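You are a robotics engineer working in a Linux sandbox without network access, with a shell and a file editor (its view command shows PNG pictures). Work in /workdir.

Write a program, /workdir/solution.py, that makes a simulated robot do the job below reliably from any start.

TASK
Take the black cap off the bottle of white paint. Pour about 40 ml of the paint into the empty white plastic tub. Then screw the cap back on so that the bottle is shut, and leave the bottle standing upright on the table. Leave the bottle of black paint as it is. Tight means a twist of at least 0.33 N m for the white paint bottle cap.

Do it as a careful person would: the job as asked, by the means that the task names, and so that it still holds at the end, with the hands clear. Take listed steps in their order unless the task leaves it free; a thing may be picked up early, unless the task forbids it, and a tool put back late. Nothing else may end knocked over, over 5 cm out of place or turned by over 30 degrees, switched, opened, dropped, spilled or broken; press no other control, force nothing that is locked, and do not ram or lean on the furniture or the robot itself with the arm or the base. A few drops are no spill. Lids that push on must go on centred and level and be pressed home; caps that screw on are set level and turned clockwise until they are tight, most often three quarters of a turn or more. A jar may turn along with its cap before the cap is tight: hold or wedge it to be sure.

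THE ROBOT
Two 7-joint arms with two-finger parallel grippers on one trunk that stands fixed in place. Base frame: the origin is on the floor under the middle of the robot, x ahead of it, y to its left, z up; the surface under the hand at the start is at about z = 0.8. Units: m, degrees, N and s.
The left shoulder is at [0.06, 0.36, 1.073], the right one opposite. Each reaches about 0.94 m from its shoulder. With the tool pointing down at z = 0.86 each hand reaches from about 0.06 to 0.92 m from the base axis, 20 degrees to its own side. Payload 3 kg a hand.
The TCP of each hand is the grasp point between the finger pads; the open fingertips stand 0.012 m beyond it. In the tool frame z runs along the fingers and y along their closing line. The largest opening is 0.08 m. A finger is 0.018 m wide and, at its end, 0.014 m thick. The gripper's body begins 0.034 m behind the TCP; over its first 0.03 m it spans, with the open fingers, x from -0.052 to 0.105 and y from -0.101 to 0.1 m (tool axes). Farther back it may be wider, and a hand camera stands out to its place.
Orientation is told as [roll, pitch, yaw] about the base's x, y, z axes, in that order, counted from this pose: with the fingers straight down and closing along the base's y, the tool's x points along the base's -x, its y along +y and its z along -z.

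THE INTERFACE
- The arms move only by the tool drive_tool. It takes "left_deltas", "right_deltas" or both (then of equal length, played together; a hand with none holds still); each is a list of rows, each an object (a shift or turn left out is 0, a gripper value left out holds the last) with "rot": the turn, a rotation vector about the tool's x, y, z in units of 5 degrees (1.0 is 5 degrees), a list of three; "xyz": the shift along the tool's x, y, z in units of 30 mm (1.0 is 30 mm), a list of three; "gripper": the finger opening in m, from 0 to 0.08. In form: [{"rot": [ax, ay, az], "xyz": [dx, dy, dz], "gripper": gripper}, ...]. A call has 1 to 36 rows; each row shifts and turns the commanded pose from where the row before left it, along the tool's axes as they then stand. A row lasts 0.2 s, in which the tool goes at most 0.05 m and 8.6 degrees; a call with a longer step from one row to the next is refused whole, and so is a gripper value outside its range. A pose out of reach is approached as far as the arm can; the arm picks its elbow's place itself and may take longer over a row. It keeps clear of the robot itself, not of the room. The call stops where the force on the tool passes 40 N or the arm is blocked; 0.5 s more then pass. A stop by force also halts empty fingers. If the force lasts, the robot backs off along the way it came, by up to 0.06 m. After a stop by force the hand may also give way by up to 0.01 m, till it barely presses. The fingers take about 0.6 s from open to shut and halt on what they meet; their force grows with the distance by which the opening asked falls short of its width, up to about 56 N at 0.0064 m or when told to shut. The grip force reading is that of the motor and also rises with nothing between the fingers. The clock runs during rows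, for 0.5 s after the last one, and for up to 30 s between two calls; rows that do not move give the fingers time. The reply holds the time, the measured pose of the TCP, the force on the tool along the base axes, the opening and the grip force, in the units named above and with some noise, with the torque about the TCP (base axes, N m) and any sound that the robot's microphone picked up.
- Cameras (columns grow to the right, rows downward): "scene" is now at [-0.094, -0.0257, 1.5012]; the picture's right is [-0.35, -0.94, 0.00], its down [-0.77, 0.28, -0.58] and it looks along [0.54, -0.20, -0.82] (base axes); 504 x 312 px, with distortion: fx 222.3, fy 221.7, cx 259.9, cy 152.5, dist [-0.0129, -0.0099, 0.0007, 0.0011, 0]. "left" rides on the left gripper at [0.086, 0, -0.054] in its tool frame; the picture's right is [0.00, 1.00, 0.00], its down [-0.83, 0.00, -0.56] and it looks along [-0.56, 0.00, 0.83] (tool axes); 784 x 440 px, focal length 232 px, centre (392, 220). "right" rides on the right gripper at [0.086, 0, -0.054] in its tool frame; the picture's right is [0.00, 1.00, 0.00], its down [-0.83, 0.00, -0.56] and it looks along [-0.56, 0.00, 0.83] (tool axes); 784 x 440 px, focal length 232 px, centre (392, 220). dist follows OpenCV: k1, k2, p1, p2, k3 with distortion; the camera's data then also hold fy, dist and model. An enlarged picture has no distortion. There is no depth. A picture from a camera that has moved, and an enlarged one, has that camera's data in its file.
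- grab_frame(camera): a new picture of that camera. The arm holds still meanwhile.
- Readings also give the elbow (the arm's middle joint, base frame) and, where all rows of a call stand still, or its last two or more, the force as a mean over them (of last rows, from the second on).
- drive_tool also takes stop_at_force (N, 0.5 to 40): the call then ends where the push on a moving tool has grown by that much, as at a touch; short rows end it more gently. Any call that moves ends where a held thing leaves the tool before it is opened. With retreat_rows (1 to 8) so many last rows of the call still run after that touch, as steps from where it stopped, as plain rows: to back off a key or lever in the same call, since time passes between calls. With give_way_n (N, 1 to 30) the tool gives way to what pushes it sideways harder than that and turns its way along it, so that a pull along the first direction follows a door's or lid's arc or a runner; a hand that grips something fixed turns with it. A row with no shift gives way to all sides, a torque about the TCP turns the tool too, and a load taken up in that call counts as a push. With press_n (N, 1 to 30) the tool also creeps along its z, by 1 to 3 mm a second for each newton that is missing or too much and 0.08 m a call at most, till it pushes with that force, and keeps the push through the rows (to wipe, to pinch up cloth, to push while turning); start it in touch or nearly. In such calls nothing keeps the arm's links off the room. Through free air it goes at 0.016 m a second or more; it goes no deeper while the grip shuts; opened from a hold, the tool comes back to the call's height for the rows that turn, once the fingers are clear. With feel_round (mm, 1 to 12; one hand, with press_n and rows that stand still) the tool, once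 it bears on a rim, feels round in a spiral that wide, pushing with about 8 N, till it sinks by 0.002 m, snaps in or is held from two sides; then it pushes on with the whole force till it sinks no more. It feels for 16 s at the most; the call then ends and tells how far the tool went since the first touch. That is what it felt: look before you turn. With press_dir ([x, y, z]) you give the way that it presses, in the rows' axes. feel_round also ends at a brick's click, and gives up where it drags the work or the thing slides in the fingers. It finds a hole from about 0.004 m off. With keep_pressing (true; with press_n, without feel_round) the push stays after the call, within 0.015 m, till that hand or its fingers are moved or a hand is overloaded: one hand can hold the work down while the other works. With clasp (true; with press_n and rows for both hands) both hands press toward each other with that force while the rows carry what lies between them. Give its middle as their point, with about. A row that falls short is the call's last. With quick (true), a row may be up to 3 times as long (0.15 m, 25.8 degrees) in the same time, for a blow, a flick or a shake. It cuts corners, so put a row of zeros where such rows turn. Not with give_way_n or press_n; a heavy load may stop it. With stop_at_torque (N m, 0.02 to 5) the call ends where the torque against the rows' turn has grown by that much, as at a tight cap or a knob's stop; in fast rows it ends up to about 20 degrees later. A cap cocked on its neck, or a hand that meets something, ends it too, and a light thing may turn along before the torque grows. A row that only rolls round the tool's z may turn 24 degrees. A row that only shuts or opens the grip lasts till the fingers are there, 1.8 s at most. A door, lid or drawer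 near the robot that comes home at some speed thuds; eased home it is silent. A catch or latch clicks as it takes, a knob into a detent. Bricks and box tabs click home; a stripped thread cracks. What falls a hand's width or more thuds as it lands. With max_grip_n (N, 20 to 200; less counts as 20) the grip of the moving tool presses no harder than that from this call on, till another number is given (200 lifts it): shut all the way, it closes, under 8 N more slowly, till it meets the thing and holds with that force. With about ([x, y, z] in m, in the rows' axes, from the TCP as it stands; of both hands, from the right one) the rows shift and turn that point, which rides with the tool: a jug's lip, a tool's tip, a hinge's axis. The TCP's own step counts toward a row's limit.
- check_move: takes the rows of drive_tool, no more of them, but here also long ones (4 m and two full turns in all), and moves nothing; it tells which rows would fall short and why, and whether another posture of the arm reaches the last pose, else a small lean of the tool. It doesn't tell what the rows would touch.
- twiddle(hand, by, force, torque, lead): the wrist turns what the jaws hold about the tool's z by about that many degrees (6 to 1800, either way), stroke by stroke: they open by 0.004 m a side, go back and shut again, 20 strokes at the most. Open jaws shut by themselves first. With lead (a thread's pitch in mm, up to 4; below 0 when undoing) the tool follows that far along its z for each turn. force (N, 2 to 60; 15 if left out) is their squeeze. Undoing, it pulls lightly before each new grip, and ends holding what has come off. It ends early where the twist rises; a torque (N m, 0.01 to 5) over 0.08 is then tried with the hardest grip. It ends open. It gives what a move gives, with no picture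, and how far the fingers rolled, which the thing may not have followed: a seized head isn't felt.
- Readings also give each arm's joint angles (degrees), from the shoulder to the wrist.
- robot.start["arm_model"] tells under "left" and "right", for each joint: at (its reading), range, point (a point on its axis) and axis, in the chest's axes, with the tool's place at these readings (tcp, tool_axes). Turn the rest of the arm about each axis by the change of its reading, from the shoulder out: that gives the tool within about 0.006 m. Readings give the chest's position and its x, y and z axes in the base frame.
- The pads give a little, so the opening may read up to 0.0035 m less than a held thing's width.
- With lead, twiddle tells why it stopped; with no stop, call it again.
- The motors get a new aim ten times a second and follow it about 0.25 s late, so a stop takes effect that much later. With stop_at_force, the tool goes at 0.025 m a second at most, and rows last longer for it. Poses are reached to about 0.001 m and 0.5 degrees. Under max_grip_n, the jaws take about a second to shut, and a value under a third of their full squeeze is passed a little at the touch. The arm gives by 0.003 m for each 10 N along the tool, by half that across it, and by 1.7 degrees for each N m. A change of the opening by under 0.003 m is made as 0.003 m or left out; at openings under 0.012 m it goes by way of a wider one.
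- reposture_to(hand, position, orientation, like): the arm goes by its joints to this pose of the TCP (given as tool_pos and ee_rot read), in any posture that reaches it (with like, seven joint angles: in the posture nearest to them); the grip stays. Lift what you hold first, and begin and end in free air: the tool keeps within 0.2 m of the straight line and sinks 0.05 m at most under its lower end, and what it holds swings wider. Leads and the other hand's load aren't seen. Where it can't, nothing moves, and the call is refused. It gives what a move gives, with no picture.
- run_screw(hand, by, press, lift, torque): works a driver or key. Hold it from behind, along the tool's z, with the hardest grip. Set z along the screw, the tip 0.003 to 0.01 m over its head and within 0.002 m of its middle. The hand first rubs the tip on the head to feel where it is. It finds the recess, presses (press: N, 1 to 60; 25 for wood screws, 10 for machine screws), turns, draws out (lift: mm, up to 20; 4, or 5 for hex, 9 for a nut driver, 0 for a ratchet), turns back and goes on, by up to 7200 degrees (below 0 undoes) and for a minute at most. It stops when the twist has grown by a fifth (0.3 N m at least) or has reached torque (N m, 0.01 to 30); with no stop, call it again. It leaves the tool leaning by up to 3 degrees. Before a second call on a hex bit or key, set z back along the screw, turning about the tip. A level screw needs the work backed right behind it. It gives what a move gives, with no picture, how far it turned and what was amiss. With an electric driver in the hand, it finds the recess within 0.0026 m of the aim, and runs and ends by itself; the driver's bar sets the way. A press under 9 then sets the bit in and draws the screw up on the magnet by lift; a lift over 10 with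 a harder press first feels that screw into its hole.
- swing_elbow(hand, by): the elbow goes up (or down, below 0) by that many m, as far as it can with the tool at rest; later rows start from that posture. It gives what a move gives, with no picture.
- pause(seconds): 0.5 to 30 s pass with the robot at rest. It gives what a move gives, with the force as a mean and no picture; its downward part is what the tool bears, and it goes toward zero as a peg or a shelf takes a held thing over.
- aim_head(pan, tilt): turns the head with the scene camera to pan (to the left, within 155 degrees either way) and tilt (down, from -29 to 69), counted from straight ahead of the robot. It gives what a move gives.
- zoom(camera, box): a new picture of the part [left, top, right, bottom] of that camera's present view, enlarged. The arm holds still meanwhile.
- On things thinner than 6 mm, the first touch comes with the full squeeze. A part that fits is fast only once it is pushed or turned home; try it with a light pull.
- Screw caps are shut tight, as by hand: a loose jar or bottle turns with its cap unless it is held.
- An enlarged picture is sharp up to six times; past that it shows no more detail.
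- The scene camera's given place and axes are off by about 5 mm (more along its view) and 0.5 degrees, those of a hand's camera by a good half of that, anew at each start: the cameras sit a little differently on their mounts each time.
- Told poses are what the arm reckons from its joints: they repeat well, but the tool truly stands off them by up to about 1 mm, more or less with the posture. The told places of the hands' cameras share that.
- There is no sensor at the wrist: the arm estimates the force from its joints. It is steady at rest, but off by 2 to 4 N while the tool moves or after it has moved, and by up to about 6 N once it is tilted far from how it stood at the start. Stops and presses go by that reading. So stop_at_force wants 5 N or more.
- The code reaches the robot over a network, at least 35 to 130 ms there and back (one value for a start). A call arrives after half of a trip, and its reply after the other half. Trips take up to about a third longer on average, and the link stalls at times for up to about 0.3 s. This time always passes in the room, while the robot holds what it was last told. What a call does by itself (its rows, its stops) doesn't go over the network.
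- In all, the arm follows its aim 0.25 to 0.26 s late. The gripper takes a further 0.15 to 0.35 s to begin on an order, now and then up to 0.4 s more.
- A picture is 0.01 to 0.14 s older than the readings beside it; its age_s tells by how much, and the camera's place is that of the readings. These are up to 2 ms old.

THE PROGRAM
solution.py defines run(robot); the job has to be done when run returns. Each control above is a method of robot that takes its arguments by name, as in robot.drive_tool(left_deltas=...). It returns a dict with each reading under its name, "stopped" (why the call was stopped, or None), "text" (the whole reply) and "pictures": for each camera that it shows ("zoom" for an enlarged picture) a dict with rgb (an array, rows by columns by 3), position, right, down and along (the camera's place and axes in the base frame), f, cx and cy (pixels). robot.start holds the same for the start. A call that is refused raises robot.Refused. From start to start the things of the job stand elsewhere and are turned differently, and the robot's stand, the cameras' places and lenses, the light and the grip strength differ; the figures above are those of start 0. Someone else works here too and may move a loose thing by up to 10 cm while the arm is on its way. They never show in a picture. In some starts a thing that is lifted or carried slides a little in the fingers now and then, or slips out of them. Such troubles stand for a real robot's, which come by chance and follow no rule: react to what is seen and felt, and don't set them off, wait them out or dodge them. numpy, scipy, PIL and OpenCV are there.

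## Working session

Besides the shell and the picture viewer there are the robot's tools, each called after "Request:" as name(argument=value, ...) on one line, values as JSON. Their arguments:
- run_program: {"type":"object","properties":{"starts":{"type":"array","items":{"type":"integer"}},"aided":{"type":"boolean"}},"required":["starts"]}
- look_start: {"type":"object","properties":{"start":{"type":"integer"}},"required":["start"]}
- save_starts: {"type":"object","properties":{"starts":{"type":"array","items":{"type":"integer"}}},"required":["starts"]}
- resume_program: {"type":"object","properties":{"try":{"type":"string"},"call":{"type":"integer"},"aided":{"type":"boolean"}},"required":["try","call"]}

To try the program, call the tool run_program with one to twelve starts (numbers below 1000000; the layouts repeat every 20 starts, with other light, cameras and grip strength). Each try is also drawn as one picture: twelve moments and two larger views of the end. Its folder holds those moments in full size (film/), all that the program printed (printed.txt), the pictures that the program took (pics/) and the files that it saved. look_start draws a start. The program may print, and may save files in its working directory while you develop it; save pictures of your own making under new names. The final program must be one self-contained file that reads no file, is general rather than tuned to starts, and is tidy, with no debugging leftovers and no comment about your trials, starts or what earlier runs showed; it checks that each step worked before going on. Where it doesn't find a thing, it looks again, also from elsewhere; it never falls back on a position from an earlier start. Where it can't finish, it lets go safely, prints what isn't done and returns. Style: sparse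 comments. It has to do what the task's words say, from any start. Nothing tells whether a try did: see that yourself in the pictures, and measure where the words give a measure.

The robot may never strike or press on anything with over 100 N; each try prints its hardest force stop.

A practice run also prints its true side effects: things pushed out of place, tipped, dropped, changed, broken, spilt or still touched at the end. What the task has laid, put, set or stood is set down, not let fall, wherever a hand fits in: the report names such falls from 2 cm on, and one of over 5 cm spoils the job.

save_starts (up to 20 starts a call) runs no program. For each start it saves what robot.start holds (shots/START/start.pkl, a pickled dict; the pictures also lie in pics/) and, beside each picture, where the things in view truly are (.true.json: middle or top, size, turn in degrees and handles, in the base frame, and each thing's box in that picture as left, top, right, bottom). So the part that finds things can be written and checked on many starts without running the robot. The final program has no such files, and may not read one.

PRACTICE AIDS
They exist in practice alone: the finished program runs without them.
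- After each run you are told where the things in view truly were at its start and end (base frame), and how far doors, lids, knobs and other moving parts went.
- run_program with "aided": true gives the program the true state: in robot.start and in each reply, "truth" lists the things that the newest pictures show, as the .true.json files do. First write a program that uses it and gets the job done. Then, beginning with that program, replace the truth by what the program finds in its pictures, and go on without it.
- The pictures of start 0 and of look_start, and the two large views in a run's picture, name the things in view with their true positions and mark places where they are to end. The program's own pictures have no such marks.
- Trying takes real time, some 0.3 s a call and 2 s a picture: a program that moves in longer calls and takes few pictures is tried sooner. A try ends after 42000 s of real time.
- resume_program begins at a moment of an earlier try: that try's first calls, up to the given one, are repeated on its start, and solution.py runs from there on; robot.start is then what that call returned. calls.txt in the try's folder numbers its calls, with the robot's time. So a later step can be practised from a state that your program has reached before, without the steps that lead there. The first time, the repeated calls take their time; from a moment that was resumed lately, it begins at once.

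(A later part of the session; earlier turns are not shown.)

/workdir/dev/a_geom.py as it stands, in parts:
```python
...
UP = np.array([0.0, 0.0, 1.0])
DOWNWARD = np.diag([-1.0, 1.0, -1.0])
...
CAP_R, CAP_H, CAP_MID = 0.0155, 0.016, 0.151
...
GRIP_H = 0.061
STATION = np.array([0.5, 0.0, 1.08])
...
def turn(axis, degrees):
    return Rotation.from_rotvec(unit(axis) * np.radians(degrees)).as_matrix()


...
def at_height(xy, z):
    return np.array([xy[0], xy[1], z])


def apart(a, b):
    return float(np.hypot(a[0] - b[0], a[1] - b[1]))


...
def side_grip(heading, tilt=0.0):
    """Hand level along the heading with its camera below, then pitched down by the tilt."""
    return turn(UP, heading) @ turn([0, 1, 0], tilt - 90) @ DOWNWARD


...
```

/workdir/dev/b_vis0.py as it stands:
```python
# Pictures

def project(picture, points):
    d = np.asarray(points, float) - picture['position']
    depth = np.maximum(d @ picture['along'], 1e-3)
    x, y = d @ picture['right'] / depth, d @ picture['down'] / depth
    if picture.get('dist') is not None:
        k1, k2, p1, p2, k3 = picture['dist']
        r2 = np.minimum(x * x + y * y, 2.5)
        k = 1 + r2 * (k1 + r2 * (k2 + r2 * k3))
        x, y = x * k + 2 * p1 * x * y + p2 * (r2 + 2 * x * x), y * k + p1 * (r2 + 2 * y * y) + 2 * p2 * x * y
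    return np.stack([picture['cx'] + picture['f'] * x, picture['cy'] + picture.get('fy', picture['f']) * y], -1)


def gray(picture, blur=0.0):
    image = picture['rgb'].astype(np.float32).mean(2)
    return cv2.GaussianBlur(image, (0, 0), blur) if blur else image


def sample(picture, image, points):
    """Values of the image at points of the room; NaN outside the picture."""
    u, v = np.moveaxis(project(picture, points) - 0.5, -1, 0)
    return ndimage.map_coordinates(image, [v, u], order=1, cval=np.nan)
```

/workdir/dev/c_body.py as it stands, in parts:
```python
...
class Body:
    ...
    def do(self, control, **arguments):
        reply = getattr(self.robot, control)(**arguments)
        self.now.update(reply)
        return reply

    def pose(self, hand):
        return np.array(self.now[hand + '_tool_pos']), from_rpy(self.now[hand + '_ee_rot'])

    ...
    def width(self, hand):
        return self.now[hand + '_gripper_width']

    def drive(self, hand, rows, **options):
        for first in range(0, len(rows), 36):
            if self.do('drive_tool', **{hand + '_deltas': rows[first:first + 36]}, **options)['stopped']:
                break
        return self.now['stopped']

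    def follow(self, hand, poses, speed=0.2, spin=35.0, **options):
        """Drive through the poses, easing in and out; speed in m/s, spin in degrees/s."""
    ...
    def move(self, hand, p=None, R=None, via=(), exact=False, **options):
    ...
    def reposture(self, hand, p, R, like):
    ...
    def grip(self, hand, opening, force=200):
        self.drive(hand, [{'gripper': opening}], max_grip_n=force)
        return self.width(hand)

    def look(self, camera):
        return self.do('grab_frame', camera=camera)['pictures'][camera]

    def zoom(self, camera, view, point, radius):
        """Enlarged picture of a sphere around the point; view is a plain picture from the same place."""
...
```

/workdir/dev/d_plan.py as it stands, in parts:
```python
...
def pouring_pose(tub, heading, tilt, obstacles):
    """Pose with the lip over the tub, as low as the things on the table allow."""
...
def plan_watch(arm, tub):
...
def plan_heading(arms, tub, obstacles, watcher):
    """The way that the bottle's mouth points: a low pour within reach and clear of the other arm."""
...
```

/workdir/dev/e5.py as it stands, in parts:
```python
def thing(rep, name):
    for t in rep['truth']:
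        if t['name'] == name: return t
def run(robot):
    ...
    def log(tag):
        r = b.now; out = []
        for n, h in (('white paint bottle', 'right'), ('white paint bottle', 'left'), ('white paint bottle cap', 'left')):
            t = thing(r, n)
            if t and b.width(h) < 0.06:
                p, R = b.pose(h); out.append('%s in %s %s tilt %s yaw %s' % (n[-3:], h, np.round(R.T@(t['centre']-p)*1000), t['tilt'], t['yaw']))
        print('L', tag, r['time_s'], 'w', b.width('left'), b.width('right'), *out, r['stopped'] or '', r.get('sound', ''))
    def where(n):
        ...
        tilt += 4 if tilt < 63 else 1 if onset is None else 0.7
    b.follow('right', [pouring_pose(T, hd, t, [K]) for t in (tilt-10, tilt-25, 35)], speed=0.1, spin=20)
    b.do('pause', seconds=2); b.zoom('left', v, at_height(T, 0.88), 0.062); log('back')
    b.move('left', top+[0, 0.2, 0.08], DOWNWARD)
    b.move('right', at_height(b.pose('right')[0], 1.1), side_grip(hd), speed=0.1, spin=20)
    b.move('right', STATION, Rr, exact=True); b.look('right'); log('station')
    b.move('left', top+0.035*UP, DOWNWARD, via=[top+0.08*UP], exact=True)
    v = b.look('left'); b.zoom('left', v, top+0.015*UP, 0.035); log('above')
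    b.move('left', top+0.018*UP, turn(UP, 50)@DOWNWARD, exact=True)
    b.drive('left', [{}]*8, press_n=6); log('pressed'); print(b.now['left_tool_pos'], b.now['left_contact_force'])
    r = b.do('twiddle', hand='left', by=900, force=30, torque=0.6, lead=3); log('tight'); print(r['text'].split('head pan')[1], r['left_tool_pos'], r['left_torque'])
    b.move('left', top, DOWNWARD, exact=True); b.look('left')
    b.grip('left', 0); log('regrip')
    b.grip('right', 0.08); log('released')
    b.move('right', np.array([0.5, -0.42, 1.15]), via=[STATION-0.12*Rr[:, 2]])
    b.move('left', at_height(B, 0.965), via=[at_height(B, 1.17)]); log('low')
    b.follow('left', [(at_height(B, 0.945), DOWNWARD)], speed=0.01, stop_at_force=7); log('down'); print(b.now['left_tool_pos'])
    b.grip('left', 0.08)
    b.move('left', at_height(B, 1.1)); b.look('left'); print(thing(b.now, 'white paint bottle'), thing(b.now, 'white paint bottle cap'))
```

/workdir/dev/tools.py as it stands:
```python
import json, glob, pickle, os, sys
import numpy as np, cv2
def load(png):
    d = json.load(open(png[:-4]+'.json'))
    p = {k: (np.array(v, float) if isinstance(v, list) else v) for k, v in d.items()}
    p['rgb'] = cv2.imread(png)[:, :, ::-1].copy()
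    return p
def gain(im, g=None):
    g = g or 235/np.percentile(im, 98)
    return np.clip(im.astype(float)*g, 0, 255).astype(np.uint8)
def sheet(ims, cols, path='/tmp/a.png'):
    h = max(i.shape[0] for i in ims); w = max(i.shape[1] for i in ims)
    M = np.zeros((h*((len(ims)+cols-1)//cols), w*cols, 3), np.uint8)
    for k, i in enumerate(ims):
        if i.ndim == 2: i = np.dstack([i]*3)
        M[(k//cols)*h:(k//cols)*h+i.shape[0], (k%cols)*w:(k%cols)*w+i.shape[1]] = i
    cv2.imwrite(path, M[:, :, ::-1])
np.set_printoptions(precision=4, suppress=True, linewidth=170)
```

```bash
cd /workdir; cat > /tmp/t.py <<'EOF'
exec(open('/workdir/dev/a_geom.py').read()); exec(open('/workdir/dev/b_vis0.py').read()); exec(open('/workdir/dev/tools.py').read())
fs=sorted(glob.glob('/workdir/runs/007_start0/pics/*zoom.png'))
print(len(fs), [os.path.basename(f)[:3] for f in fs])
ims=[gain(load(f)['rgb'][:,172:612],2.2) for f in fs[-10:-1]]
sheet(ims,3)
EOF
python3 /tmp/t.py
```

```text
29 ['009', '012', '039', '047', '051', '055', '058', '062', '065', '069', '072', '076', '079', '083', '086', '089', '093', '096', '100', '103', '106', '110', '114', '117', '121', '124', '128', '131', '142']
```

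View /tmp/a.png

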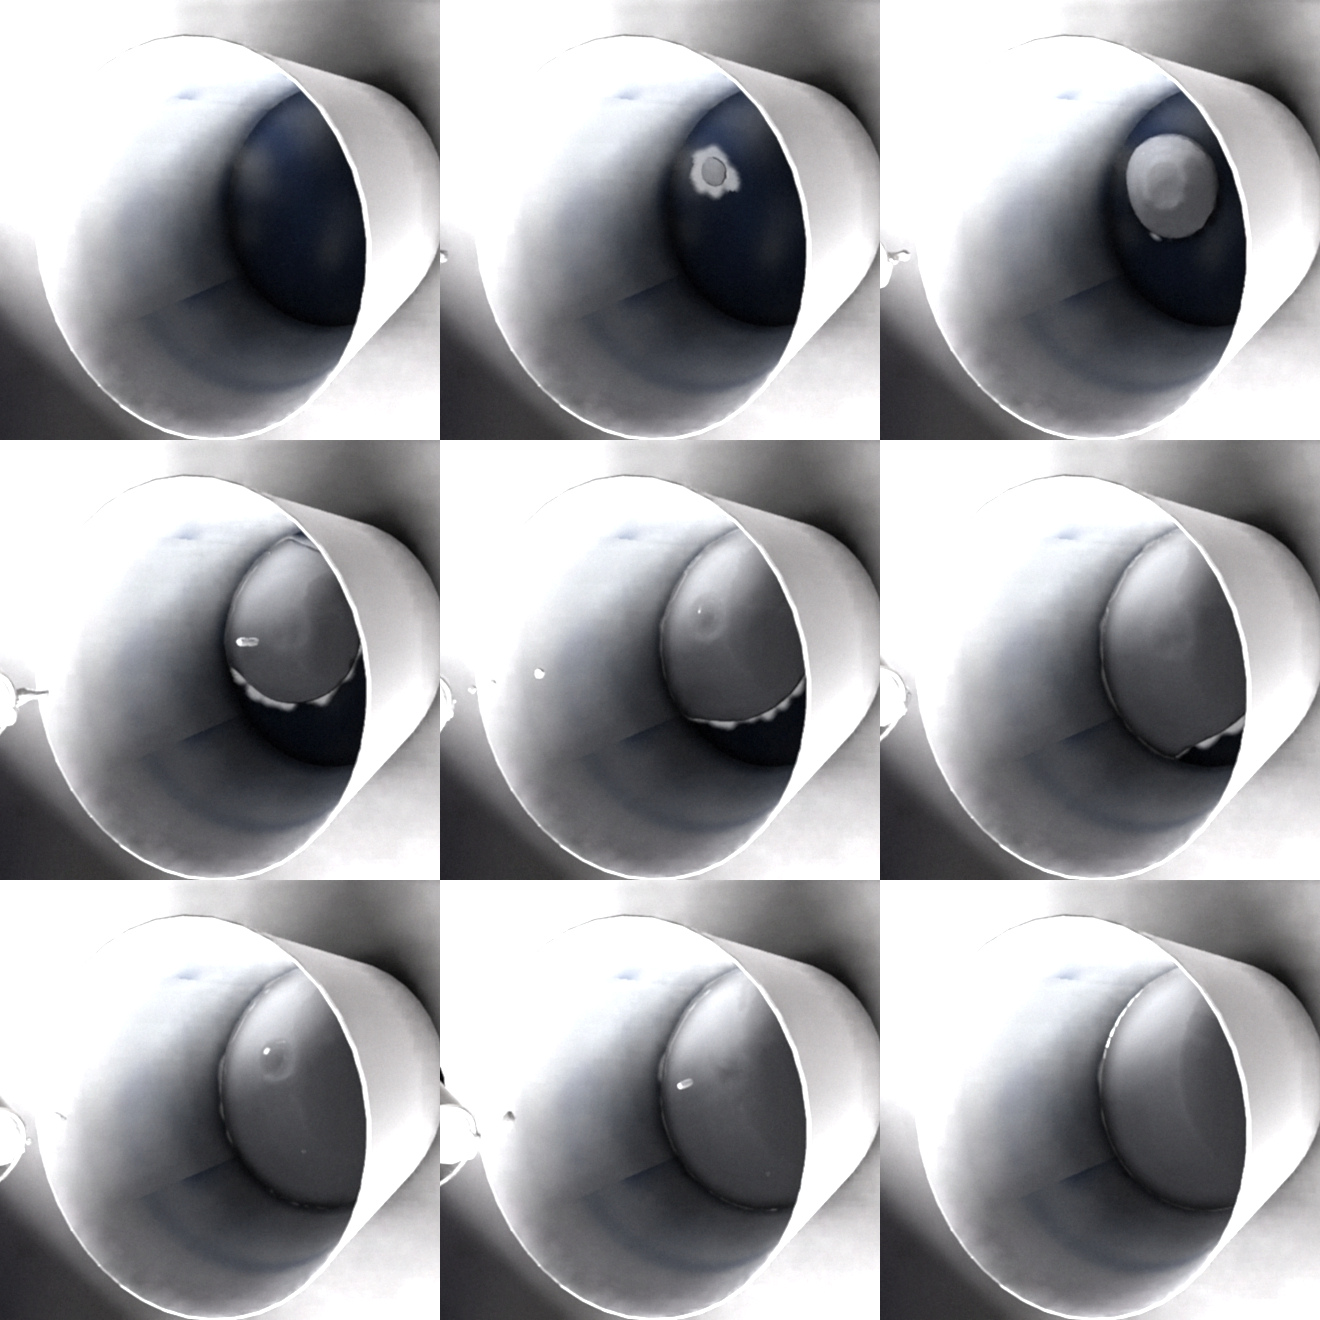

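```bash
cd /workdir; python3 - <<'EOF'
s=open('dev/e5.py').read()
s=s.replace("""    b.move('left', top+0.018*UP, turn(UP, 50)@DOWNWARD, exact=True)
    b.drive('left', [{}]*8, press_n=6)""","""    b.move('left', top+0.015*UP, turn(UP, 50)@DOWNWARD, exact=True)
    b.follow('left', [(top+0.002*UP, turn(UP, 50)@DOWNWARD)], speed=0.008, stop_at_force=6); print(b.now['left_tool_pos'], b.now['left_contact_force'])
    b.drive('left', [{}]*5, press_n=6)""")
s=s.replace("""        print('L', tag, r['time_s'], 'w', b.width('left'), b.width('right'), *out, r['stopped'] or '', r.get('sound', ''))""","""        print('L', tag, r['time_s'], 'w', b.width('left'), b.width('right'), *out, (r['stopped'] or '')[:60], [l for l in r['text'].split('\\n') if 'sound' in l or 'heard' in l] or '')""")
s=s.replace("if t and b.width(h) < 0.06:","if t and b.width(h) < 0.06 and not (n[-1]=='e' and h=='left' and b.width('right')<0.06):")
s=s.replace("print(thing(b.now, 'white paint bottle'), thing(b.now, 'white paint bottle cap'))","")
open('dev/e5.py','w').write(s)
EOF
cat dev/a_geom.py dev/b_vis0.py dev/c_body.py dev/d_plan.py dev/e5.py > solution.py
```

```text
(no output)
```

Request:
run_program(starts=[1,2,3,4,5,6], aided=true)

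```text
start 1: the program ran to its end; ended at 252 s after 137 calls; force stops 0; side effects: none; picture: runs/008_start1/film.png
truly, at the start (base frame, m): white paint bottle middle [0.489, 0.005, 0.878], turned 114.0 degrees; used mixing tub middle [0.731, -0.328, 0.854], turned -84.0 degrees; black paint bottle middle [0.453, -0.538, 0.878], turned -39.0 degrees; white paint bottle cap middle [0.489, 0.005, 0.951], turned 114.0 degrees; black paint bottle cap middle [0.453, -0.538, 0.951], turned -39.0 degrees; foam brush middle [0.725, 0.074, 0.809], turned -130.0 degrees; upturned paper cup middle [0.84, -0.537, 0.839], turned 89.0 degrees; foam brush head middle [0.785, 0.144, 0.811]; empty paper cup middle [0.69, 0.35, 0.839], turned -90.0 degrees; upturned paper cup middle [0.822, 0.014, 0.839], turned 87.0 degrees
truly, at the end (base frame, m): white paint bottle middle [0.491, 0.005, 0.878], turned 107.0 degrees; used mixing tub middle [0.731, -0.328, 0.854], turned -84.0 degrees; black paint bottle middle [0.453, -0.538, 0.878], turned -39.0 degrees; white paint bottle cap middle [0.491, 0.005, 0.951], turned -113.0 degrees; black paint bottle cap middle [0.453, -0.538, 0.951], turned -39.0 degrees; foam brush middle [0.725, 0.074, 0.809], turned -130.0 degrees; upturned paper cup middle [0.822, 0.014, 0.839], turned 87.0 degrees; foam brush head middle [0.785, 0.144, 0.811]
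 -0. -0.] tilt 37 yaw 170.0  
P 75.60 189.1 frac 0.18
L tilt 137.6 w 0.0304 0.05 tle in right [-16.   0.  -1.] tilt 76 yaw 152.0 cap in left [ 0. -0. -0.] tilt 37 yaw 170.0  
P 76.50 182.4 frac 0.49
L tilt 143.2 w 0.0304 0.05 tle in right [-17.   0.  -1.] tilt 77 yaw 153.0 cap in left [ 0. -0. -0.] tilt 37 yaw 170.0  
P 76.90 179.2 frac 0.78
L tilt 148.8 w 0.0304 0.05 tle in right [-17.   0.  -1.] tilt 78 yaw 154.0 cap in left [ 0. -0. -0.] tilt 37 yaw 170.0  
P 77.80 171.4 frac 0.73
L tilt 154.4 w 0.0304 0.05 tle in right [-17.  -0.  -1.] tilt 78 yaw 155.0 cap in left [-0. -0. -0.] tilt 37 yaw 170.0  
P 78.40 165.9 frac 0.96
L tilt 160.1 w 0.0304 0.05 tle in right [-17.   0.  -1.] tilt 79 yaw 157.0 cap in left [ 0. -0. -0.] tilt 37 yaw 171.0  
P 79.50 155.5 frac 0.92
L tilt 165.7 w 0.0304 0.05 tle in right [-16.  -1.  -1.] tilt 80 yaw 158.0 cap in left [ 0. -0. -0.] tilt 37 yaw 171.0  
P 80.00 150.6 frac 0.90
L tilt 171.3 w 0.0304 0.05 tle in right [-16.   0.  -1.] tilt 81 yaw 160.0 cap in left [-0. -0. -0.] tilt 37 yaw 171.0  
L back 177.5 w 0.0304 0.05 tle in right [-16.   0.  -1.] tilt 36 yaw 118.0 cap in left [ 0. -0. -0.] tilt 37 yaw 171.0  
L station 189.2 w 0.0304 0.05 tle in right [-16.   0.  -0.] tilt 1 yaw 113.0 cap in left [ 1.  1. -0.] tilt 1 yaw 115.0  
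L above 193.4 w 0.0304 0.05 tle in right [-17.   1.  -1.] tilt 1 yaw 113.0 cap in left [ 1.  1. -1.] tilt 1 yaw 115.0  
[0.5002, -0.0007, 1.1721] [0.6, -1.4, 0.6]
L pressed 202.5 w 0.0302 0.05 tle in right [-17.   0.  -1.] tilt 1 yaw 113.0 cap in left [-1.  0.  0.] tilt 1 yaw 165.0  
[0.5, -0.0007, 1.1711] [1.0, -0.5, 6.7]
L tight 230.8 w 0.0466 0.0505 tle in right [-16.   1.   1.] tilt 2 yaw 107.0 cap in left [ 4. -0.  0.] tilt 2 yaw -113.0 the twist at the wrist rose to the torque asked for 
, tilt: [-30.7, 42.6]
fingers rolled: 280.0
strokes: 4
stopped: the twist at the wrist rose to the torque asked for [0.4992, -0.0026, 1.1684] [0.38, 0.1, 0.0]
L regrip 236.9 w 0.0304 0.0505 tle in right [-16.   1.   1.] tilt 1 yaw 107.0 cap in left [2. 1. 2.] tilt 1 yaw -113.0  
L released 238.3 w 0.0304 0.0795 tle in left [-0.  1. 75.] tilt 2 yaw 107.0 cap in left [2. 0. 1.] tilt 2 yaw -113.0  
L low 244.6 w 0.0304 0.0795 tle in left [-0.  1. 75.] tilt 2 yaw 107.0 cap in left [2. 1. 2.] tilt 2 yaw -113.0  
L down 247.5 w 0.0304 0.0795 tle in left [ 0.  0. 75.] tilt 2 yaw 107.0 cap in left [2. 0. 1.] tilt 2 yaw -113.0 stopped in row 12 (left hand): the force on the tool changed 
[0.4894, 0.0047, 0.9531]

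start 2: the program ran to its end; ended at 227 s after 135 calls; force stops 0; side effects: none; picture: runs/008_start2/film.png
truly, at the start (base frame, m): white paint bottle middle [0.473, 0.059, 0.878], turned -21.0 degrees; used mixing tub middle [0.496, -0.091, 0.854], turned 36.0 degrees; black paint bottle middle [0.626, -0.29, 0.878], turned -166.0 degrees; black paint bottle cap middle [0.626, -0.29, 0.951], turned -166.0 degrees; white paint bottle cap middle [0.473, 0.059, 0.951], turned -21.0 degrees; upturned paper cup middle [0.822, 0.064, 0.839], turned 87.0 degrees
truly, at the end (base frame, m): white paint bottle middle [0.473, 0.058, 0.878], turned -15.0 degrees; used mixing tub middle [0.496, -0.091, 0.854], turned 36.0 degrees; black paint bottle middle [0.626, -0.29, 0.878], turned -166.0 degrees; white paint bottle cap middle [0.473, 0.058, 0.951], turned 112.0 degrees; black paint bottle cap middle [0.626, -0.29, 0.951], turned -166.0 degrees; foam brush middle [0.725, 0.124, 0.809], turned -130.0 degrees; upturned paper cup middle [0.822, 0.064, 0.839], turned 87.0 degrees; foam brush head middle [0.785, 0.194, 0.811]
.] tilt 32 yaw 0.0  
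P 76.30 184.0 frac 0.08
L tilt 127.2 w 0.0302 0.0487 tle in right [-19.   0.  -0.] tilt 76 yaw -4.0 cap in left [-0. -0.  1.] tilt 32 yaw 0.0  
P 76.80 180.0 frac 0.49
L tilt 132.6 w 0.0302 0.0487 tle in right [-18.  -0.  -0.] tilt 77 yaw -4.0 cap in left [-0. -0.  1.] tilt 32 yaw 0.0  
P 76.90 179.2 frac 0.63
L tilt 138.2 w 0.0302 0.0487 tle in right [-19.   0.  -0.] tilt 77 yaw -3.0 cap in left [-0. -0.  1.] tilt 32 yaw 0.0  
P 78.30 166.8 frac 0.84
L tilt 143.6 w 0.0302 0.0487 tle in right [-18.   0.   1.] tilt 78 yaw -3.0 cap in left [-0. -0.  1.] tilt 32 yaw 0.0  
P 79.00 160.3 frac 0.94
L tilt 149.0 w 0.0302 0.0487 tle in right [-18.  -0.   0.] tilt 79 yaw -3.0 cap in left [-0. -0.  1.] tilt 32 yaw 0.0  
P 79.20 158.4 frac 0.92
L tilt 154.4 w 0.0302 0.0487 tle in right [-18.  -0.  -0.] tilt 79 yaw -3.0 cap in left [-0. -0.  1.] tilt 32 yaw 0.0  
P 80.70 143.7 frac 0.96
L tilt 159.8 w 0.0302 0.0487 tle in right [-19.  -1.   0.] tilt 81 yaw -3.0 cap in left [-0. -0.  1.] tilt 32 yaw 0.0  
L back 165.8 w 0.0302 0.0487 tle in right [-19.   0.  -0.] tilt 35 yaw -12.0 cap in left [-0. -0.  1.] tilt 32 yaw 0.0  
L station 172.9 w 0.0302 0.0487 tle in right [-18.   1.  -0.] tilt 0 yaw -15.0 cap in left [-1. -0.  1.] tilt 0 yaw -27.0  
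L above 176.8 w 0.0302 0.0487 tle in right [-18.   1.  -1.] tilt 0 yaw -15.0 cap in left [-0.  1.  1.] tilt 1 yaw -27.0  
[0.5002, -0.0005, 1.1745] [0.3, 1.3, 4.1]
L pressed 184.7 w 0.0302 0.0488 tle in right [-19.  -0.  -0.] tilt 0 yaw -15.0 cap in left [-0.  1.  1.] tilt 0 yaw 24.0  
[0.5002, -0.0006, 1.1745] [0.4, 1.7, 5.6]
L tight 203.4 w 0.0473 0.0487 tle in right [-19.   1.   0.] tilt 0 yaw -15.0 cap in left [-0.  0.  0.] tilt 0 yaw 112.0 the twist at the wrist rose to the torque asked for 
, tilt: [-20.5, 49.0]
fingers rolled: 233.0
strokes: 3
stopped: the twist at the wrist rose to the torque asked for [0.4991, 0.0002, 1.1722] [-0.08, 0.25, -0.03]
L regrip 212.4 w 0.0305 0.0487 tle in right [-19.   1.   0.] tilt 0 yaw -15.0 cap in left [ 1.  0. -2.] tilt 0 yaw 112.0  
L released 213.6 w 0.0305 0.0797 tle in left [ 1.  0. 71.] tilt 0 yaw -15.0 cap in left [ 1.  0. -2.] tilt 0 yaw 112.0  
L low 219.9 w 0.0305 0.0797 tle in left [ 0. -0. 71.] tilt 0 yaw -15.0 cap in left [ 1.  0. -2.] tilt 0 yaw 112.0  
L down 223.0 w 0.0305 0.0797 tle in left [ 1. -1. 71.] tilt 0 yaw -15.0 cap in left [ 1. -1. -3.] tilt 0 yaw 112.0 stopped in row 13 (left hand): the force on the tool changed 
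[0.4741, 0.0587, 0.9494]

start 3: the program crashed; ended at 68 s after 29 calls; force stops 1, the hardest at 49 N; side effects: white bottle is still touched; white bottle/cap is still touched; picture: runs/008_start3/film.png
truly, at the start (base frame, m): white paint bottle middle [0.57, 0.134, 0.878], turned 5.0 degrees; used mixing tub middle [0.541, -0.166, 0.854], turned -50.0 degrees; black paint bottle middle [0.467, -0.414, 0.878], turned -164.0 degrees; white paint bottle cap middle [0.57, 0.134, 0.951], turned 5.0 degrees; black paint bottle cap middle [0.467, -0.414, 0.951], turned -164.0 degrees; empty paper cup middle [0.74, 0.4, 0.839], turned -90.0 degrees; foam brush middle [0.775, 0.124, 0.809], turned -130.0 degrees
truly, at the end (base frame, m): white paint bottle middle [0.501, -0.002, 1.12], turned 7.0 degrees; used mixing tub middle [0.541, -0.166, 0.854], turned -50.0 degrees; black paint bottle middle [0.467, -0.414, 0.878], turned -164.0 degrees; white paint bottle cap middle [0.501, -0.004, 1.195], turned 125.0 degrees; foam brush middle [0.775, 0.124, 0.809], turned -130.0 degrees; black paint bottle cap middle [0.467, -0.414, 0.951], turned -164.0 degrees
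B [0.57  0.134 0.878] T [ 0.541 -0.166  0.854] K [ 0.467 -0.414  0.878]
B [0.57  0.134 0.878]
L grasp 17.4 w 0.0297 0.08 tle in left [ 1.  1. 73.] tilt 0 yaw 5.0 cap in left [ 1. -1. -1.] tilt 0 yaw 5.0  
L lift2 18.2 w 0.0297 0.08 tle in left [ 0.  0. 72.] tilt 0 yaw 5.0 cap in left [ 0. -1. -1.] tilt 0 yaw 5.0  
L lift 20.4 w 0.0297 0.08 tle in left [ 1. -0. 73.] tilt 0 yaw 5.0 cap in left [ 1. -0. -1.] tilt 0 yaw 5.0  
L station 23.8 w 0.0297 0.08 tle in left [ 1.  0. 73.] tilt 0 yaw 5.0 cap in left [ 1.  0. -1.] tilt 0 yaw 5.0  
L pre 26.4 w 0.0297 0.08 tle in left [ 1.  0. 73.] tilt 0 yaw 5.0 cap in left [ 1.  0. -1.] tilt 0 yaw 5.0  
L held 30.4 w 0.0297 0.0495 tle in right [-17.  -0.   1.] tilt 1 yaw 5.0 cap in left [ 1. -1. -1.] tilt 1 yaw 5.0  
L undone 66.7 w 0.0297 0.0508 tle in right [-17.   1.  -3.] tilt 0 yaw 7.0 cap in left [ 1.  1. -0.] tilt 0 yaw 125.0 the arm has no room for the strokes 
-53.0
Traceback (most recent call last):
  File "solution.py", line 365, in run
    b.move('left', at_height(p, top[2]+0.035)); b.move('left', R=DOWNWARD)
    ~~~~~~^^^^^^^^^^^^^^^^^^^^^^^^^^^^^^^^^^^^
  File "solution.py", line 210, in move
    raise GiveUp(f'the {hand} hand did not get where it should ({stopped})')
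<run_path>.GiveUp: the left hand did not get where it should (stopped in row 1 (left hand): the force on the tool passed its limit at 49 N (the readings are from after the stop); the commanded pose is now the measured one)

start 4: the program ran to its end; ended at 265 s after 155 calls; force stops 0; side effects: none; picture: runs/008_start4/film.png
truly, at the start (base frame, m): white paint bottle middle [0.563, -0.017, 0.878], turned -154.0 degrees; used mixing tub middle [0.517, -0.166, 0.854], turned -34.0 degrees; black paint bottle middle [0.501, -0.502, 0.878], turned -58.0 degrees; white paint bottle cap middle [0.563, -0.017, 0.951], turned -154.0 degrees; black paint bottle cap middle [0.501, -0.502, 0.951], turned -58.0 degrees; foam brush middle [0.775, 0.074, 0.809], turned -130.0 degrees; empty paper cup middle [0.74, 0.35, 0.839], turned -90.0 degrees; foam brush head middle [0.835, 0.144, 0.811]
truly, at the end (base frame, m): white paint bottle middle [0.563, -0.016, 0.878], turned -165.0 degrees; used mixing tub middle [0.517, -0.166, 0.854], turned -34.0 degrees; black paint bottle middle [0.501, -0.502, 0.878], turned -58.0 degrees; white paint bottle cap middle [0.563, -0.016, 0.951], turned -27.0 degrees; black paint bottle cap middle [0.501, -0.502, 0.951], turned -58.0 degrees; foam brush middle [0.775, 0.074, 0.809], turned -130.0 degrees; upturned paper cup middle [0.872, 0.014, 0.839], turned 87.0 degrees; foam brush head middle [0.835, 0.144, 0.811]
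 0.20
L tilt 159.1 w 0.0302 0.05 tle in right [-17.   0.  -0.] tilt 84 yaw -177.0 cap in left [-0. -1.  1.] tilt 32 yaw -136.0  
P 84.90 101.0 frac 0.78
L tilt 164.7 w 0.0302 0.05 tle in right [-17.   0.   0.] tilt 85 yaw -177.0 cap in left [-0. -1.  1.] tilt 32 yaw -136.0  
P 85.30 96.9 frac 0.84
L tilt 170.3 w 0.0302 0.05 tle in right [-17.   0.  -0.] tilt 85 yaw -177.0 cap in left [-0. -1.  1.] tilt 32 yaw -136.0  
P 86.30 86.8 frac 0.92
L tilt 176.0 w 0.0302 0.0497 tle in right [-17.   0.   0.] tilt 86 yaw -178.0 cap in left [-0. -1.  1.] tilt 32 yaw -136.0  
P 86.70 82.8 frac 0.92
L tilt 181.7 w 0.0302 0.0497 tle in right [-17.   0.   0.] tilt 87 yaw -178.0 cap in left [-0. -1.  1.] tilt 32 yaw -136.0  
P 87.40 75.9 frac 0.90
L tilt 187.3 w 0.0302 0.0497 tle in right [-16.   0.   1.] tilt 87 yaw -178.0 cap in left [-0. -1.  1.] tilt 32 yaw -136.0  
P 88.10 69.1 frac 0.94
L tilt 192.9 w 0.0302 0.0497 tle in right [-17.  -0.   1.] tilt 88 yaw -179.0 cap in left [-0. -1.  1.] tilt 32 yaw -136.0  
L back 199.5 w 0.0302 0.0497 tle in right [-17.  -0.   0.] tilt 35 yaw -157.0 cap in left [-0. -1.  1.] tilt 32 yaw -136.0  
L station 208.5 w 0.0302 0.0497 tle in right [-16.   0.   1.] tilt 0 yaw -153.0 cap in left [-1.  1.  0.] tilt 1 yaw -153.0  
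L above 211.1 w 0.0302 0.0497 tle in right [-17.   0.   1.] tilt 0 yaw -153.0 cap in left [-0.  1.  0.] tilt 1 yaw -153.0  
[0.5006, 0.0002, 1.1736] [-0.1, 0.5, 0.5]
L pressed 219.2 w 0.0302 0.0497 tle in right [-16.  -0.  -0.] tilt 0 yaw -153.0 cap in left [-1. -0.  1.] tilt 0 yaw -103.0  
[0.5003, 0.0005, 1.1727] [0.5, -0.1, 5.9]
L tight 247.3 w 0.0467 0.0489 tle in right [-16.   0.  -0.] tilt 0 yaw -165.0 cap in left [-0.  0. -0.] tilt 0 yaw -26.0 the twist at the wrist rose to the torque asked for 
, tilt: [-31.6, 39.8]
fingers rolled: 274.0
strokes: 4
stopped: the twist at the wrist rose to the torque asked for [0.4998, 0.0003, 1.1695] [0.24, 0.14, 0.03]
L regrip 252.0 w 0.0302 0.0489 tle in right [-16.   0.  -0.] tilt 0 yaw -165.0 cap in left [ 0. -0. -0.] tilt 0 yaw -26.0  
L released 253.2 w 0.0302 0.0799 tle in left [ 0.  0. 73.] tilt 0 yaw -165.0 cap in left [ 0. -0.  0.] tilt 0 yaw -26.0  
L low 258.9 w 0.0302 0.0799 tle in left [-0.  1. 73.] tilt 0 yaw -165.0 cap in left [-0.  1.  0.] tilt 0 yaw -27.0  
L down 261.9 w 0.0302 0.0799 tle in left [-0.  1. 74.] tilt 0 yaw -165.0 cap in left [-0.  1. -0.] tilt 0 yaw -27.0 stopped in row 12 (left hand): the force on the tool changed 
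[0.5629, -0.0166, 0.9519]

start 5: the program ran to its end; ended at 300 s after 150 calls; force stops 0; side effects: none; picture: runs/008_start5/film.png
truly, at the start (base frame, m): white paint bottle middle [0.537, 0.088, 0.878], turned -44.0 degrees; used mixing tub middle [0.565, -0.225, 0.854], turned 122.0 degrees; black paint bottle middle [0.631, -0.713, 0.878], turned 34.0 degrees; white paint bottle cap middle [0.537, 0.088, 0.951], turned -44.0 degrees; empty paper cup middle [0.69, 0.3, 0.839], turned -90.0 degrees; empty paper cup middle [0.705, 0.4, 0.839], turned -20.0 degrees; empty paper cup middle [0.815, 0.36, 0.839], turned 50.0 degrees; upturned paper cup middle [0.822, -0.036, 0.839], turned 87.0 degrees
truly, at the end (base frame, m): white paint bottle middle [0.536, 0.089, 0.878], turned -45.0 degrees; used mixing tub middle [0.565, -0.225, 0.854], turned 122.0 degrees; black paint bottle middle [0.631, -0.713, 0.878], turned 34.0 degrees; white paint bottle cap middle [0.536, 0.089, 0.952], turned 9.0 degrees; foam brush middle [0.725, 0.024, 0.809], turned -130.0 degrees; empty paper cup middle [0.69, 0.3, 0.839], turned -90.0 degrees; foam brush head middle [0.785, 0.094, 0.811]; upturned paper cup middle [0.822, -0.036, 0.839], turned 87.0 degrees; empty paper cup middle [0.705, 0.4, 0.839], turned -20.0 degrees
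ft [-2.  0. -1.] tilt 32 yaw -22.0  
P 80.90 141.7 frac 0.18
L tilt 145.4 w 0.0303 0.0488 tle in right [-19.   1.  -0.] tilt 81 yaw -9.0 cap in left [-2.  0. -1.] tilt 32 yaw -22.0  
P 81.70 133.6 frac 0.73
L tilt 150.9 w 0.0303 0.0488 tle in right [-18.   1.   0.] tilt 82 yaw -8.0 cap in left [-2.  0. -1.] tilt 32 yaw -22.0  
P 82.60 124.5 frac 0.78
L tilt 156.4 w 0.0303 0.0488 tle in right [-19.  -0.   0.] tilt 82 yaw -8.0 cap in left [-2.  0. -1.] tilt 32 yaw -22.0  
P 83.10 119.4 frac 0.82
L tilt 161.9 w 0.0303 0.0488 tle in right [-19.   1.   0.] tilt 83 yaw -7.0 cap in left [-2.  0. -1.] tilt 32 yaw -22.0  
P 83.60 114.2 frac 1.00
L tilt 167.4 w 0.03 0.0488 tle in right [-19.  -0.   1.] tilt 83 yaw -7.0 cap in left [-2. -0. -2.] tilt 32 yaw -22.0  
P 84.60 104.0 frac 0.90
L tilt 172.9 w 0.03 0.0488 tle in right [-18.   1.   1.] tilt 85 yaw -5.0 cap in left [-1. -0. -2.] tilt 32 yaw -23.0  
P 85.10 98.9 frac 1.00
L tilt 178.4 w 0.03 0.0488 tle in right [-18.  -0.  -0.] tilt 85 yaw -5.0 cap in left [-1. -0. -2.] tilt 32 yaw -23.0  
L back 184.7 w 0.03 0.0488 tle in right [-18.  -0.   0.] tilt 35 yaw -39.0 cap in left [-1. -0. -2.] tilt 32 yaw -23.0  
L station 194.0 w 0.03 0.0488 tle in right [-18.   0.   0.] tilt 0 yaw -45.0 cap in left [-1.  0. -2.] tilt 1 yaw -49.0  
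L above 197.3 w 0.03 0.0488 tle in right [-18.   0.   0.] tilt 0 yaw -45.0 cap in left [-1.  0. -2.] tilt 1 yaw -49.0  
[0.5002, -0.0, 1.1814] [0.3, -0.2, 1.5]
L pressed 205.3 w 0.03 0.0488 tle in right [-18.   1.  -0.] tilt 0 yaw -45.0 cap in left [-1. -0. -2.] tilt 1 yaw 1.0  
[0.5002, -0.0005, 1.1802] [-0.3, -0.4, 6.5]
L tight 280.3 w 0.0462 0.05 tle in right [-17.   1.   1.] tilt 0 yaw -45.0 cap in left [ 1. -1.  9.] tilt 0 yaw 9.0 the twist at the wrist rose to the torque asked for 
, tilt: [-5.2, 34.4]
fingers rolled: 813.0
strokes: 8
stopped: the twist at the wrist rose to the torque asked for [0.5001, -0.0, 1.179] [0.16, -0.07, -0.18]
L regrip 287.1 w 0.0303 0.05 tle in right [-17.   0.  -0.] tilt 0 yaw -45.0 cap in left [ 1. -0.  0.] tilt 0 yaw 10.0  
L released 288.3 w 0.0303 0.0799 tle in left [ 0. -0. 74.] tilt 0 yaw -45.0 cap in left [ 0. -0.  0.] tilt 0 yaw 10.0  
L low 294.1 w 0.0303 0.0799 tle in left [-0. -0. 74.] tilt 0 yaw -45.0 cap in left [-0.  1.  0.] tilt 0 yaw 9.0  
L down 297.0 w 0.0303 0.0799 tle in left [ 0.  1. 74.] tilt 0 yaw -45.0 cap in left [ 0.  0. -0.] tilt 0 yaw 9.0 stopped in row 12 (left hand): the force on the tool changed 
[0.5374, 0.0877, 0.9518]

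start 6: the program crashed; ended at 65 s after 28 calls; force stops 1, the hardest at 40 N; side effects: white bottle is still touched; white bottle/cap is still touched; picture: runs/008_start6/film.png
truly, at the start (base frame, m): white paint bottle middle [0.673, 0.252, 0.878], turned 10.0 degrees; used mixing tub middle [0.557, -0.089, 0.854], turned -28.0 degrees; black paint bottle middle [0.512, -0.294, 0.878], turned 93.0 degrees; white paint bottle cap middle [0.673, 0.252, 0.951], turned 10.0 degrees; black paint bottle cap middle [0.512, -0.294, 0.951], turned 93.0 degrees; empty paper cup middle [0.74, 0.35, 0.839], turned -90.0 degrees; empty paper cup middle [0.755, 0.45, 0.839], turned -20.0 degrees
truly, at the end (base frame, m): white paint bottle middle [0.501, 0.001, 1.115], turned 15.0 degrees; black paint bottle middle [0.512, -0.294, 0.878], turned 93.0 degrees; white paint bottle cap middle [0.5, 0.0, 1.189], turned 129.0 degrees; black paint bottle cap middle [0.512, -0.294, 0.951], turned 93.0 degrees; foam brush middle [0.775, 0.074, 0.809], turned -130.0 degrees; upturned paper cup middle [0.872, 0.014, 0.839], turned 87.0 degrees
B [0.673 0.252 0.878] T [ 0.557 -0.089  0.854] K [ 0.512 -0.294  0.878]
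B [0.673 0.252 0.878]
L grasp 18.0 w 0.0304 0.0799 tle in left [-0.  0. 73.] tilt 0 yaw 10.0 cap in left [-0.  1. -1.] tilt 0 yaw 10.0  
L lift2 18.8 w 0.0304 0.0799 tle in left [-1. -0. 73.] tilt 0 yaw 10.0 cap in left [-0.  1. -1.] tilt 0 yaw 10.0  
L lift 20.9 w 0.0304 0.0799 tle in left [ 0. -0. 73.] tilt 0 yaw 10.0 cap in left [-0.  1. -1.] tilt 0 yaw 10.0  
L station 24.2 w 0.0304 0.0799 tle in left [-1. -0. 73.] tilt 1 yaw 10.0 cap in left [ 0.  0. -0.] tilt 1 yaw 10.0  
L pre 26.9 w 0.0304 0.0799 tle in left [-1. -1. 74.] tilt 1 yaw 10.0 cap in left [-1.  0. -0.] tilt 1 yaw 10.0  
L held 30.7 w 0.0304 0.0495 tle in right [-17.  -0.  -1.] tilt 1 yaw 10.0 cap in left [ 0.  0. -0.] tilt 1 yaw 10.0  
L undone 63.7 w 0.0304 0.0488 tle in right [-18.   1.   0.] tilt 0 yaw 15.0 cap in left [ 0. -1. -1.] tilt 1 yaw 129.0 the arm has no room for the strokes 
-53.0
Traceback (most recent call last):
  File "solution.py", line 365, in run
    b.move('left', at_height(p, top[2]+0.035)); b.move('left', R=DOWNWARD)
    ~~~~~~^^^^^^^^^^^^^^^^^^^^^^^^^^^^^^^^^^^^
  File "solution.py", line 210, in move
    raise GiveUp(f'the {hand} hand did not get where it should ({stopped})')
<run_path>.GiveUp: the left hand did not get where it should (stopped in row 1 (left hand): the force on the tool passed its limit at 40 N (the readings are from after the stop); the commanded pose is now the measured one)
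```

```bash
cd /workdir; cat > dev/e6.py <<'EOF'
def thing(rep, name):
    for t in rep['truth']:
        if t['name'] == name: return t
def run(robot):
    b = Body(robot)
    def log(tag):
        r = b.now; out = []
        for n, h in (('white paint bottle', 'right'), ('white paint bottle', 'left'), ('white paint bottle cap', 'left')):
            t = thing(r, n)
            if t and b.width(h) < 0.06 and not (n[-1]=='e' and h=='left' and b.width('right')<0.06):
                p, R = b.pose(h); out.append('%s/%s %s t%s y%d' % (n[-3:], h[0], np.round(R.T@(t['centre']-p)*1000).astype(int), t['tilt'], t['yaw']))
        out.append('dp %s' % np.round((b.pose('left')[0]-b.pose('right')[0])*1000, 1))
        LOG.write(' '.join(map(str, [tag, r['time_s'], 'w', b.width('left'), b.width('right'), *out, 'F', r['left_contact_force'], 'Tz', r['left_torque'][2], (r['stopped'] or '')[:90], [l for l in r['text'].split('\n') if 'sound' in l or 'heard' in l] or '']))+'\n'); LOG.flush()
    LOG = open('log.txt', 'w')
    def where(n):
        t = thing(b.now, n); return None if t is None else np.array(t['centre'])
    S = turn([0, 1, 0], 10) @ DOWNWARD
    b.move('right', [0.45, -0.35, 1.25], S); b.move('left', [0.45, 0.15, 1.25], S)
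    b.look('right'); K = where('black paint bottle'); T = where('used mixing tub'); b.look('left'); B = where('white paint bottle')
    Rr = side_grip(90)
    b.reposture('right', np.array([0.5, -0.42, 1.15]), Rr, [0, 5, -25, 135, 65, 105, -141])
    for z in (1.06, 1.0):
        for k in range(3):
            b.move('left', at_height(B, z), DOWNWARD)
            v = b.look('left'); N = where('white paint bottle')
            if apart(N, B) < 0.004: break
            print('MOVED', B, N, z); B = N
        b.zoom('left', v, at_height(B, 0.951), 0.035)
    b.move('left', at_height(B, 0.951), DOWNWARD, exact=True)
    b.grip('left', 0); log('grasp')
    b.move('left', at_height(B, 0.971)); log('lift2')
    b.move('left', at_height(B, 1.17)); log('lift')
    top = STATION + (CAP_MID-GRIP_H)*UP
    b.move('left', top, DOWNWARD, exact=True); log('station')
    if b.width('left') < 0.02: return
    b.move('right', STATION-0.12*Rr[:, 2], Rr); log('pre')
    b.move('right', STATION, Rr, exact=True)
    b.grip('right', 0); log('held')
    b.grip('left', 0.05); log('open')
    def spin(deg, lead=0.0, rate=20, **kw):
        n = int(np.ceil(abs(deg)/rate))
        return b.drive('left', [{'rot': [0, 0, -deg/n/5], 'xyz': [0, 0, -deg/n/360*lead/0.03]}]*n, **kw)
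    spin(-230); b.move('left', top, turn(UP, -230)@DOWNWARD, exact=True); log('wound')
    b.grip('left', 0); log('shut')
    for k in range(6):
        spin(50, 0.0035, 5 if k == 0 else 10); log('un%d' % k)
    p, R = b.pose('left'); pr, Rr2 = b.pose('right')
    st = b.follow('left', [(p+0.02*UP, R)], speed=0.015, stop_at_force=10); log('pull')
    if st: return
    b.move('left', p+0.03*UP, R, exact=True)
    v = b.look('left'); b.zoom('left', v, top+0.02*UP, 0.04); log('off')
    b.move('left', top+[0, 0.2, 0.08]); log('away')
    pw, Rw, qw = plan_watch(b.arms['left'], T); hd = plan_heading(b.arms, T, [K], qw)
    pp, RR = pouring_pose(T, hd, 35, [K])
    b.move('right', at_height(pp, 1.1), side_grip(hd)); b.move('right', pp, RR); log('35')
    b.move('left', pw, Rw); v = b.look('left'); log('watch')
    Tn = where('used mixing tub')
    if apart(Tn, T) > 0.004: print('TUB MOVED', T, Tn)
    b.zoom('left', v, at_height(T, 0.895), 0.07)
    b.move('left', top+[0, 0.2, 0.08], R)
    b.move('right', at_height(pp, 1.1), side_grip(hd)); b.move('right', pr, Rr2, exact=True); log('station')
    b.move('left', p+0.03*UP, R, via=[top+0.08*UP], exact=True)
    v = b.look('left'); b.zoom('left', v, top+0.02*UP, 0.04); log('above')
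    b.move('left', p+0.013*UP, R, exact=True)
    b.follow('left', [(p-0.004*UP, R)], speed=0.008, stop_at_force=6); log('touch')
    for k in range(6):
        st = spin(-50, 0.0035, 5, stop_at_torque=0.5, press_n=5); log('on%d' % k)
        if st: break
    b.do('pause', seconds=1); log('pause')
    b.grip('left', 0.05); log('open')
EOF
cat dev/a_geom.py dev/b_vis0.py dev/c_body.py dev/d_plan.py dev/e6.py > solution.py
```

```text
(no output)
```

Request:
run_program(starts=[3,6], aided=true)

```text
start 3: the program ran to its end; ended at 101 s after 70 calls; force stops 0; side effects: white bottle is still touched; picture: runs/009_start3/film.png
truly, at the start (base frame, m): white paint bottle middle [0.57, 0.134, 0.878], turned 5.0 degrees; used mixing tub middle [0.541, -0.166, 0.854], turned -50.0 degrees; black paint bottle middle [0.467, -0.414, 0.878], turned -164.0 degrees; white paint bottle cap middle [0.57, 0.134, 0.951], turned 5.0 degrees; black paint bottle cap middle [0.467, -0.414, 0.951], turned -164.0 degrees; empty paper cup middle [0.74, 0.4, 0.839], turned -90.0 degrees; foam brush middle [0.775, 0.124, 0.809], turned -130.0 degrees
truly, at the end (base frame, m): white paint bottle middle [0.5, 0.0, 1.095], turned -1.0 degrees; used mixing tub middle [0.541, -0.166, 0.854], turned -50.0 degrees; black paint bottle middle [0.467, -0.414, 0.878], turned -164.0 degrees; white paint bottle cap middle [0.5, 0.0, 1.169], turned 41.0 degrees; foam brush middle [0.775, 0.124, 0.809], turned -130.0 degrees; black paint bottle cap middle [0.467, -0.414, 0.951], turned -164.0 degrees; upturned paper cup middle [0.872, 0.064, 0.839], turned 87.0 degrees

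start 6: the program ran to its end; ended at 98 s after 67 calls; force stops 0; side effects: white bottle is still touched; picture: runs/009_start6/film.png
truly, at the start (base frame, m): white paint bottle middle [0.673, 0.252, 0.878], turned 10.0 degrees; used mixing tub middle [0.557, -0.089, 0.854], turned -28.0 degrees; black paint bottle middle [0.512, -0.294, 0.878], turned 93.0 degrees; white paint bottle cap middle [0.673, 0.252, 0.951], turned 10.0 degrees; black paint bottle cap middle [0.512, -0.294, 0.951], turned 93.0 degrees; empty paper cup middle [0.74, 0.35, 0.839], turned -90.0 degrees; empty paper cup middle [0.755, 0.45, 0.839], turned -20.0 degrees
truly, at the end (base frame, m): white paint bottle middle [0.504, -0.002, 1.094], turned 12.0 degrees; used mixing tub middle [0.557, -0.089, 0.854], turned -28.0 degrees; black paint bottle middle [0.512, -0.294, 0.878], turned 93.0 degrees; white paint bottle cap middle [0.505, -0.001, 1.167], turned 39.0 degrees; black paint bottle cap middle [0.512, -0.294, 0.951], turned 93.0 degrees; foam brush middle [0.775, 0.074, 0.809], turned -130.0 degrees; upturned paper cup middle [0.872, 0.014, 0.839], turned 87.0 degrees
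```

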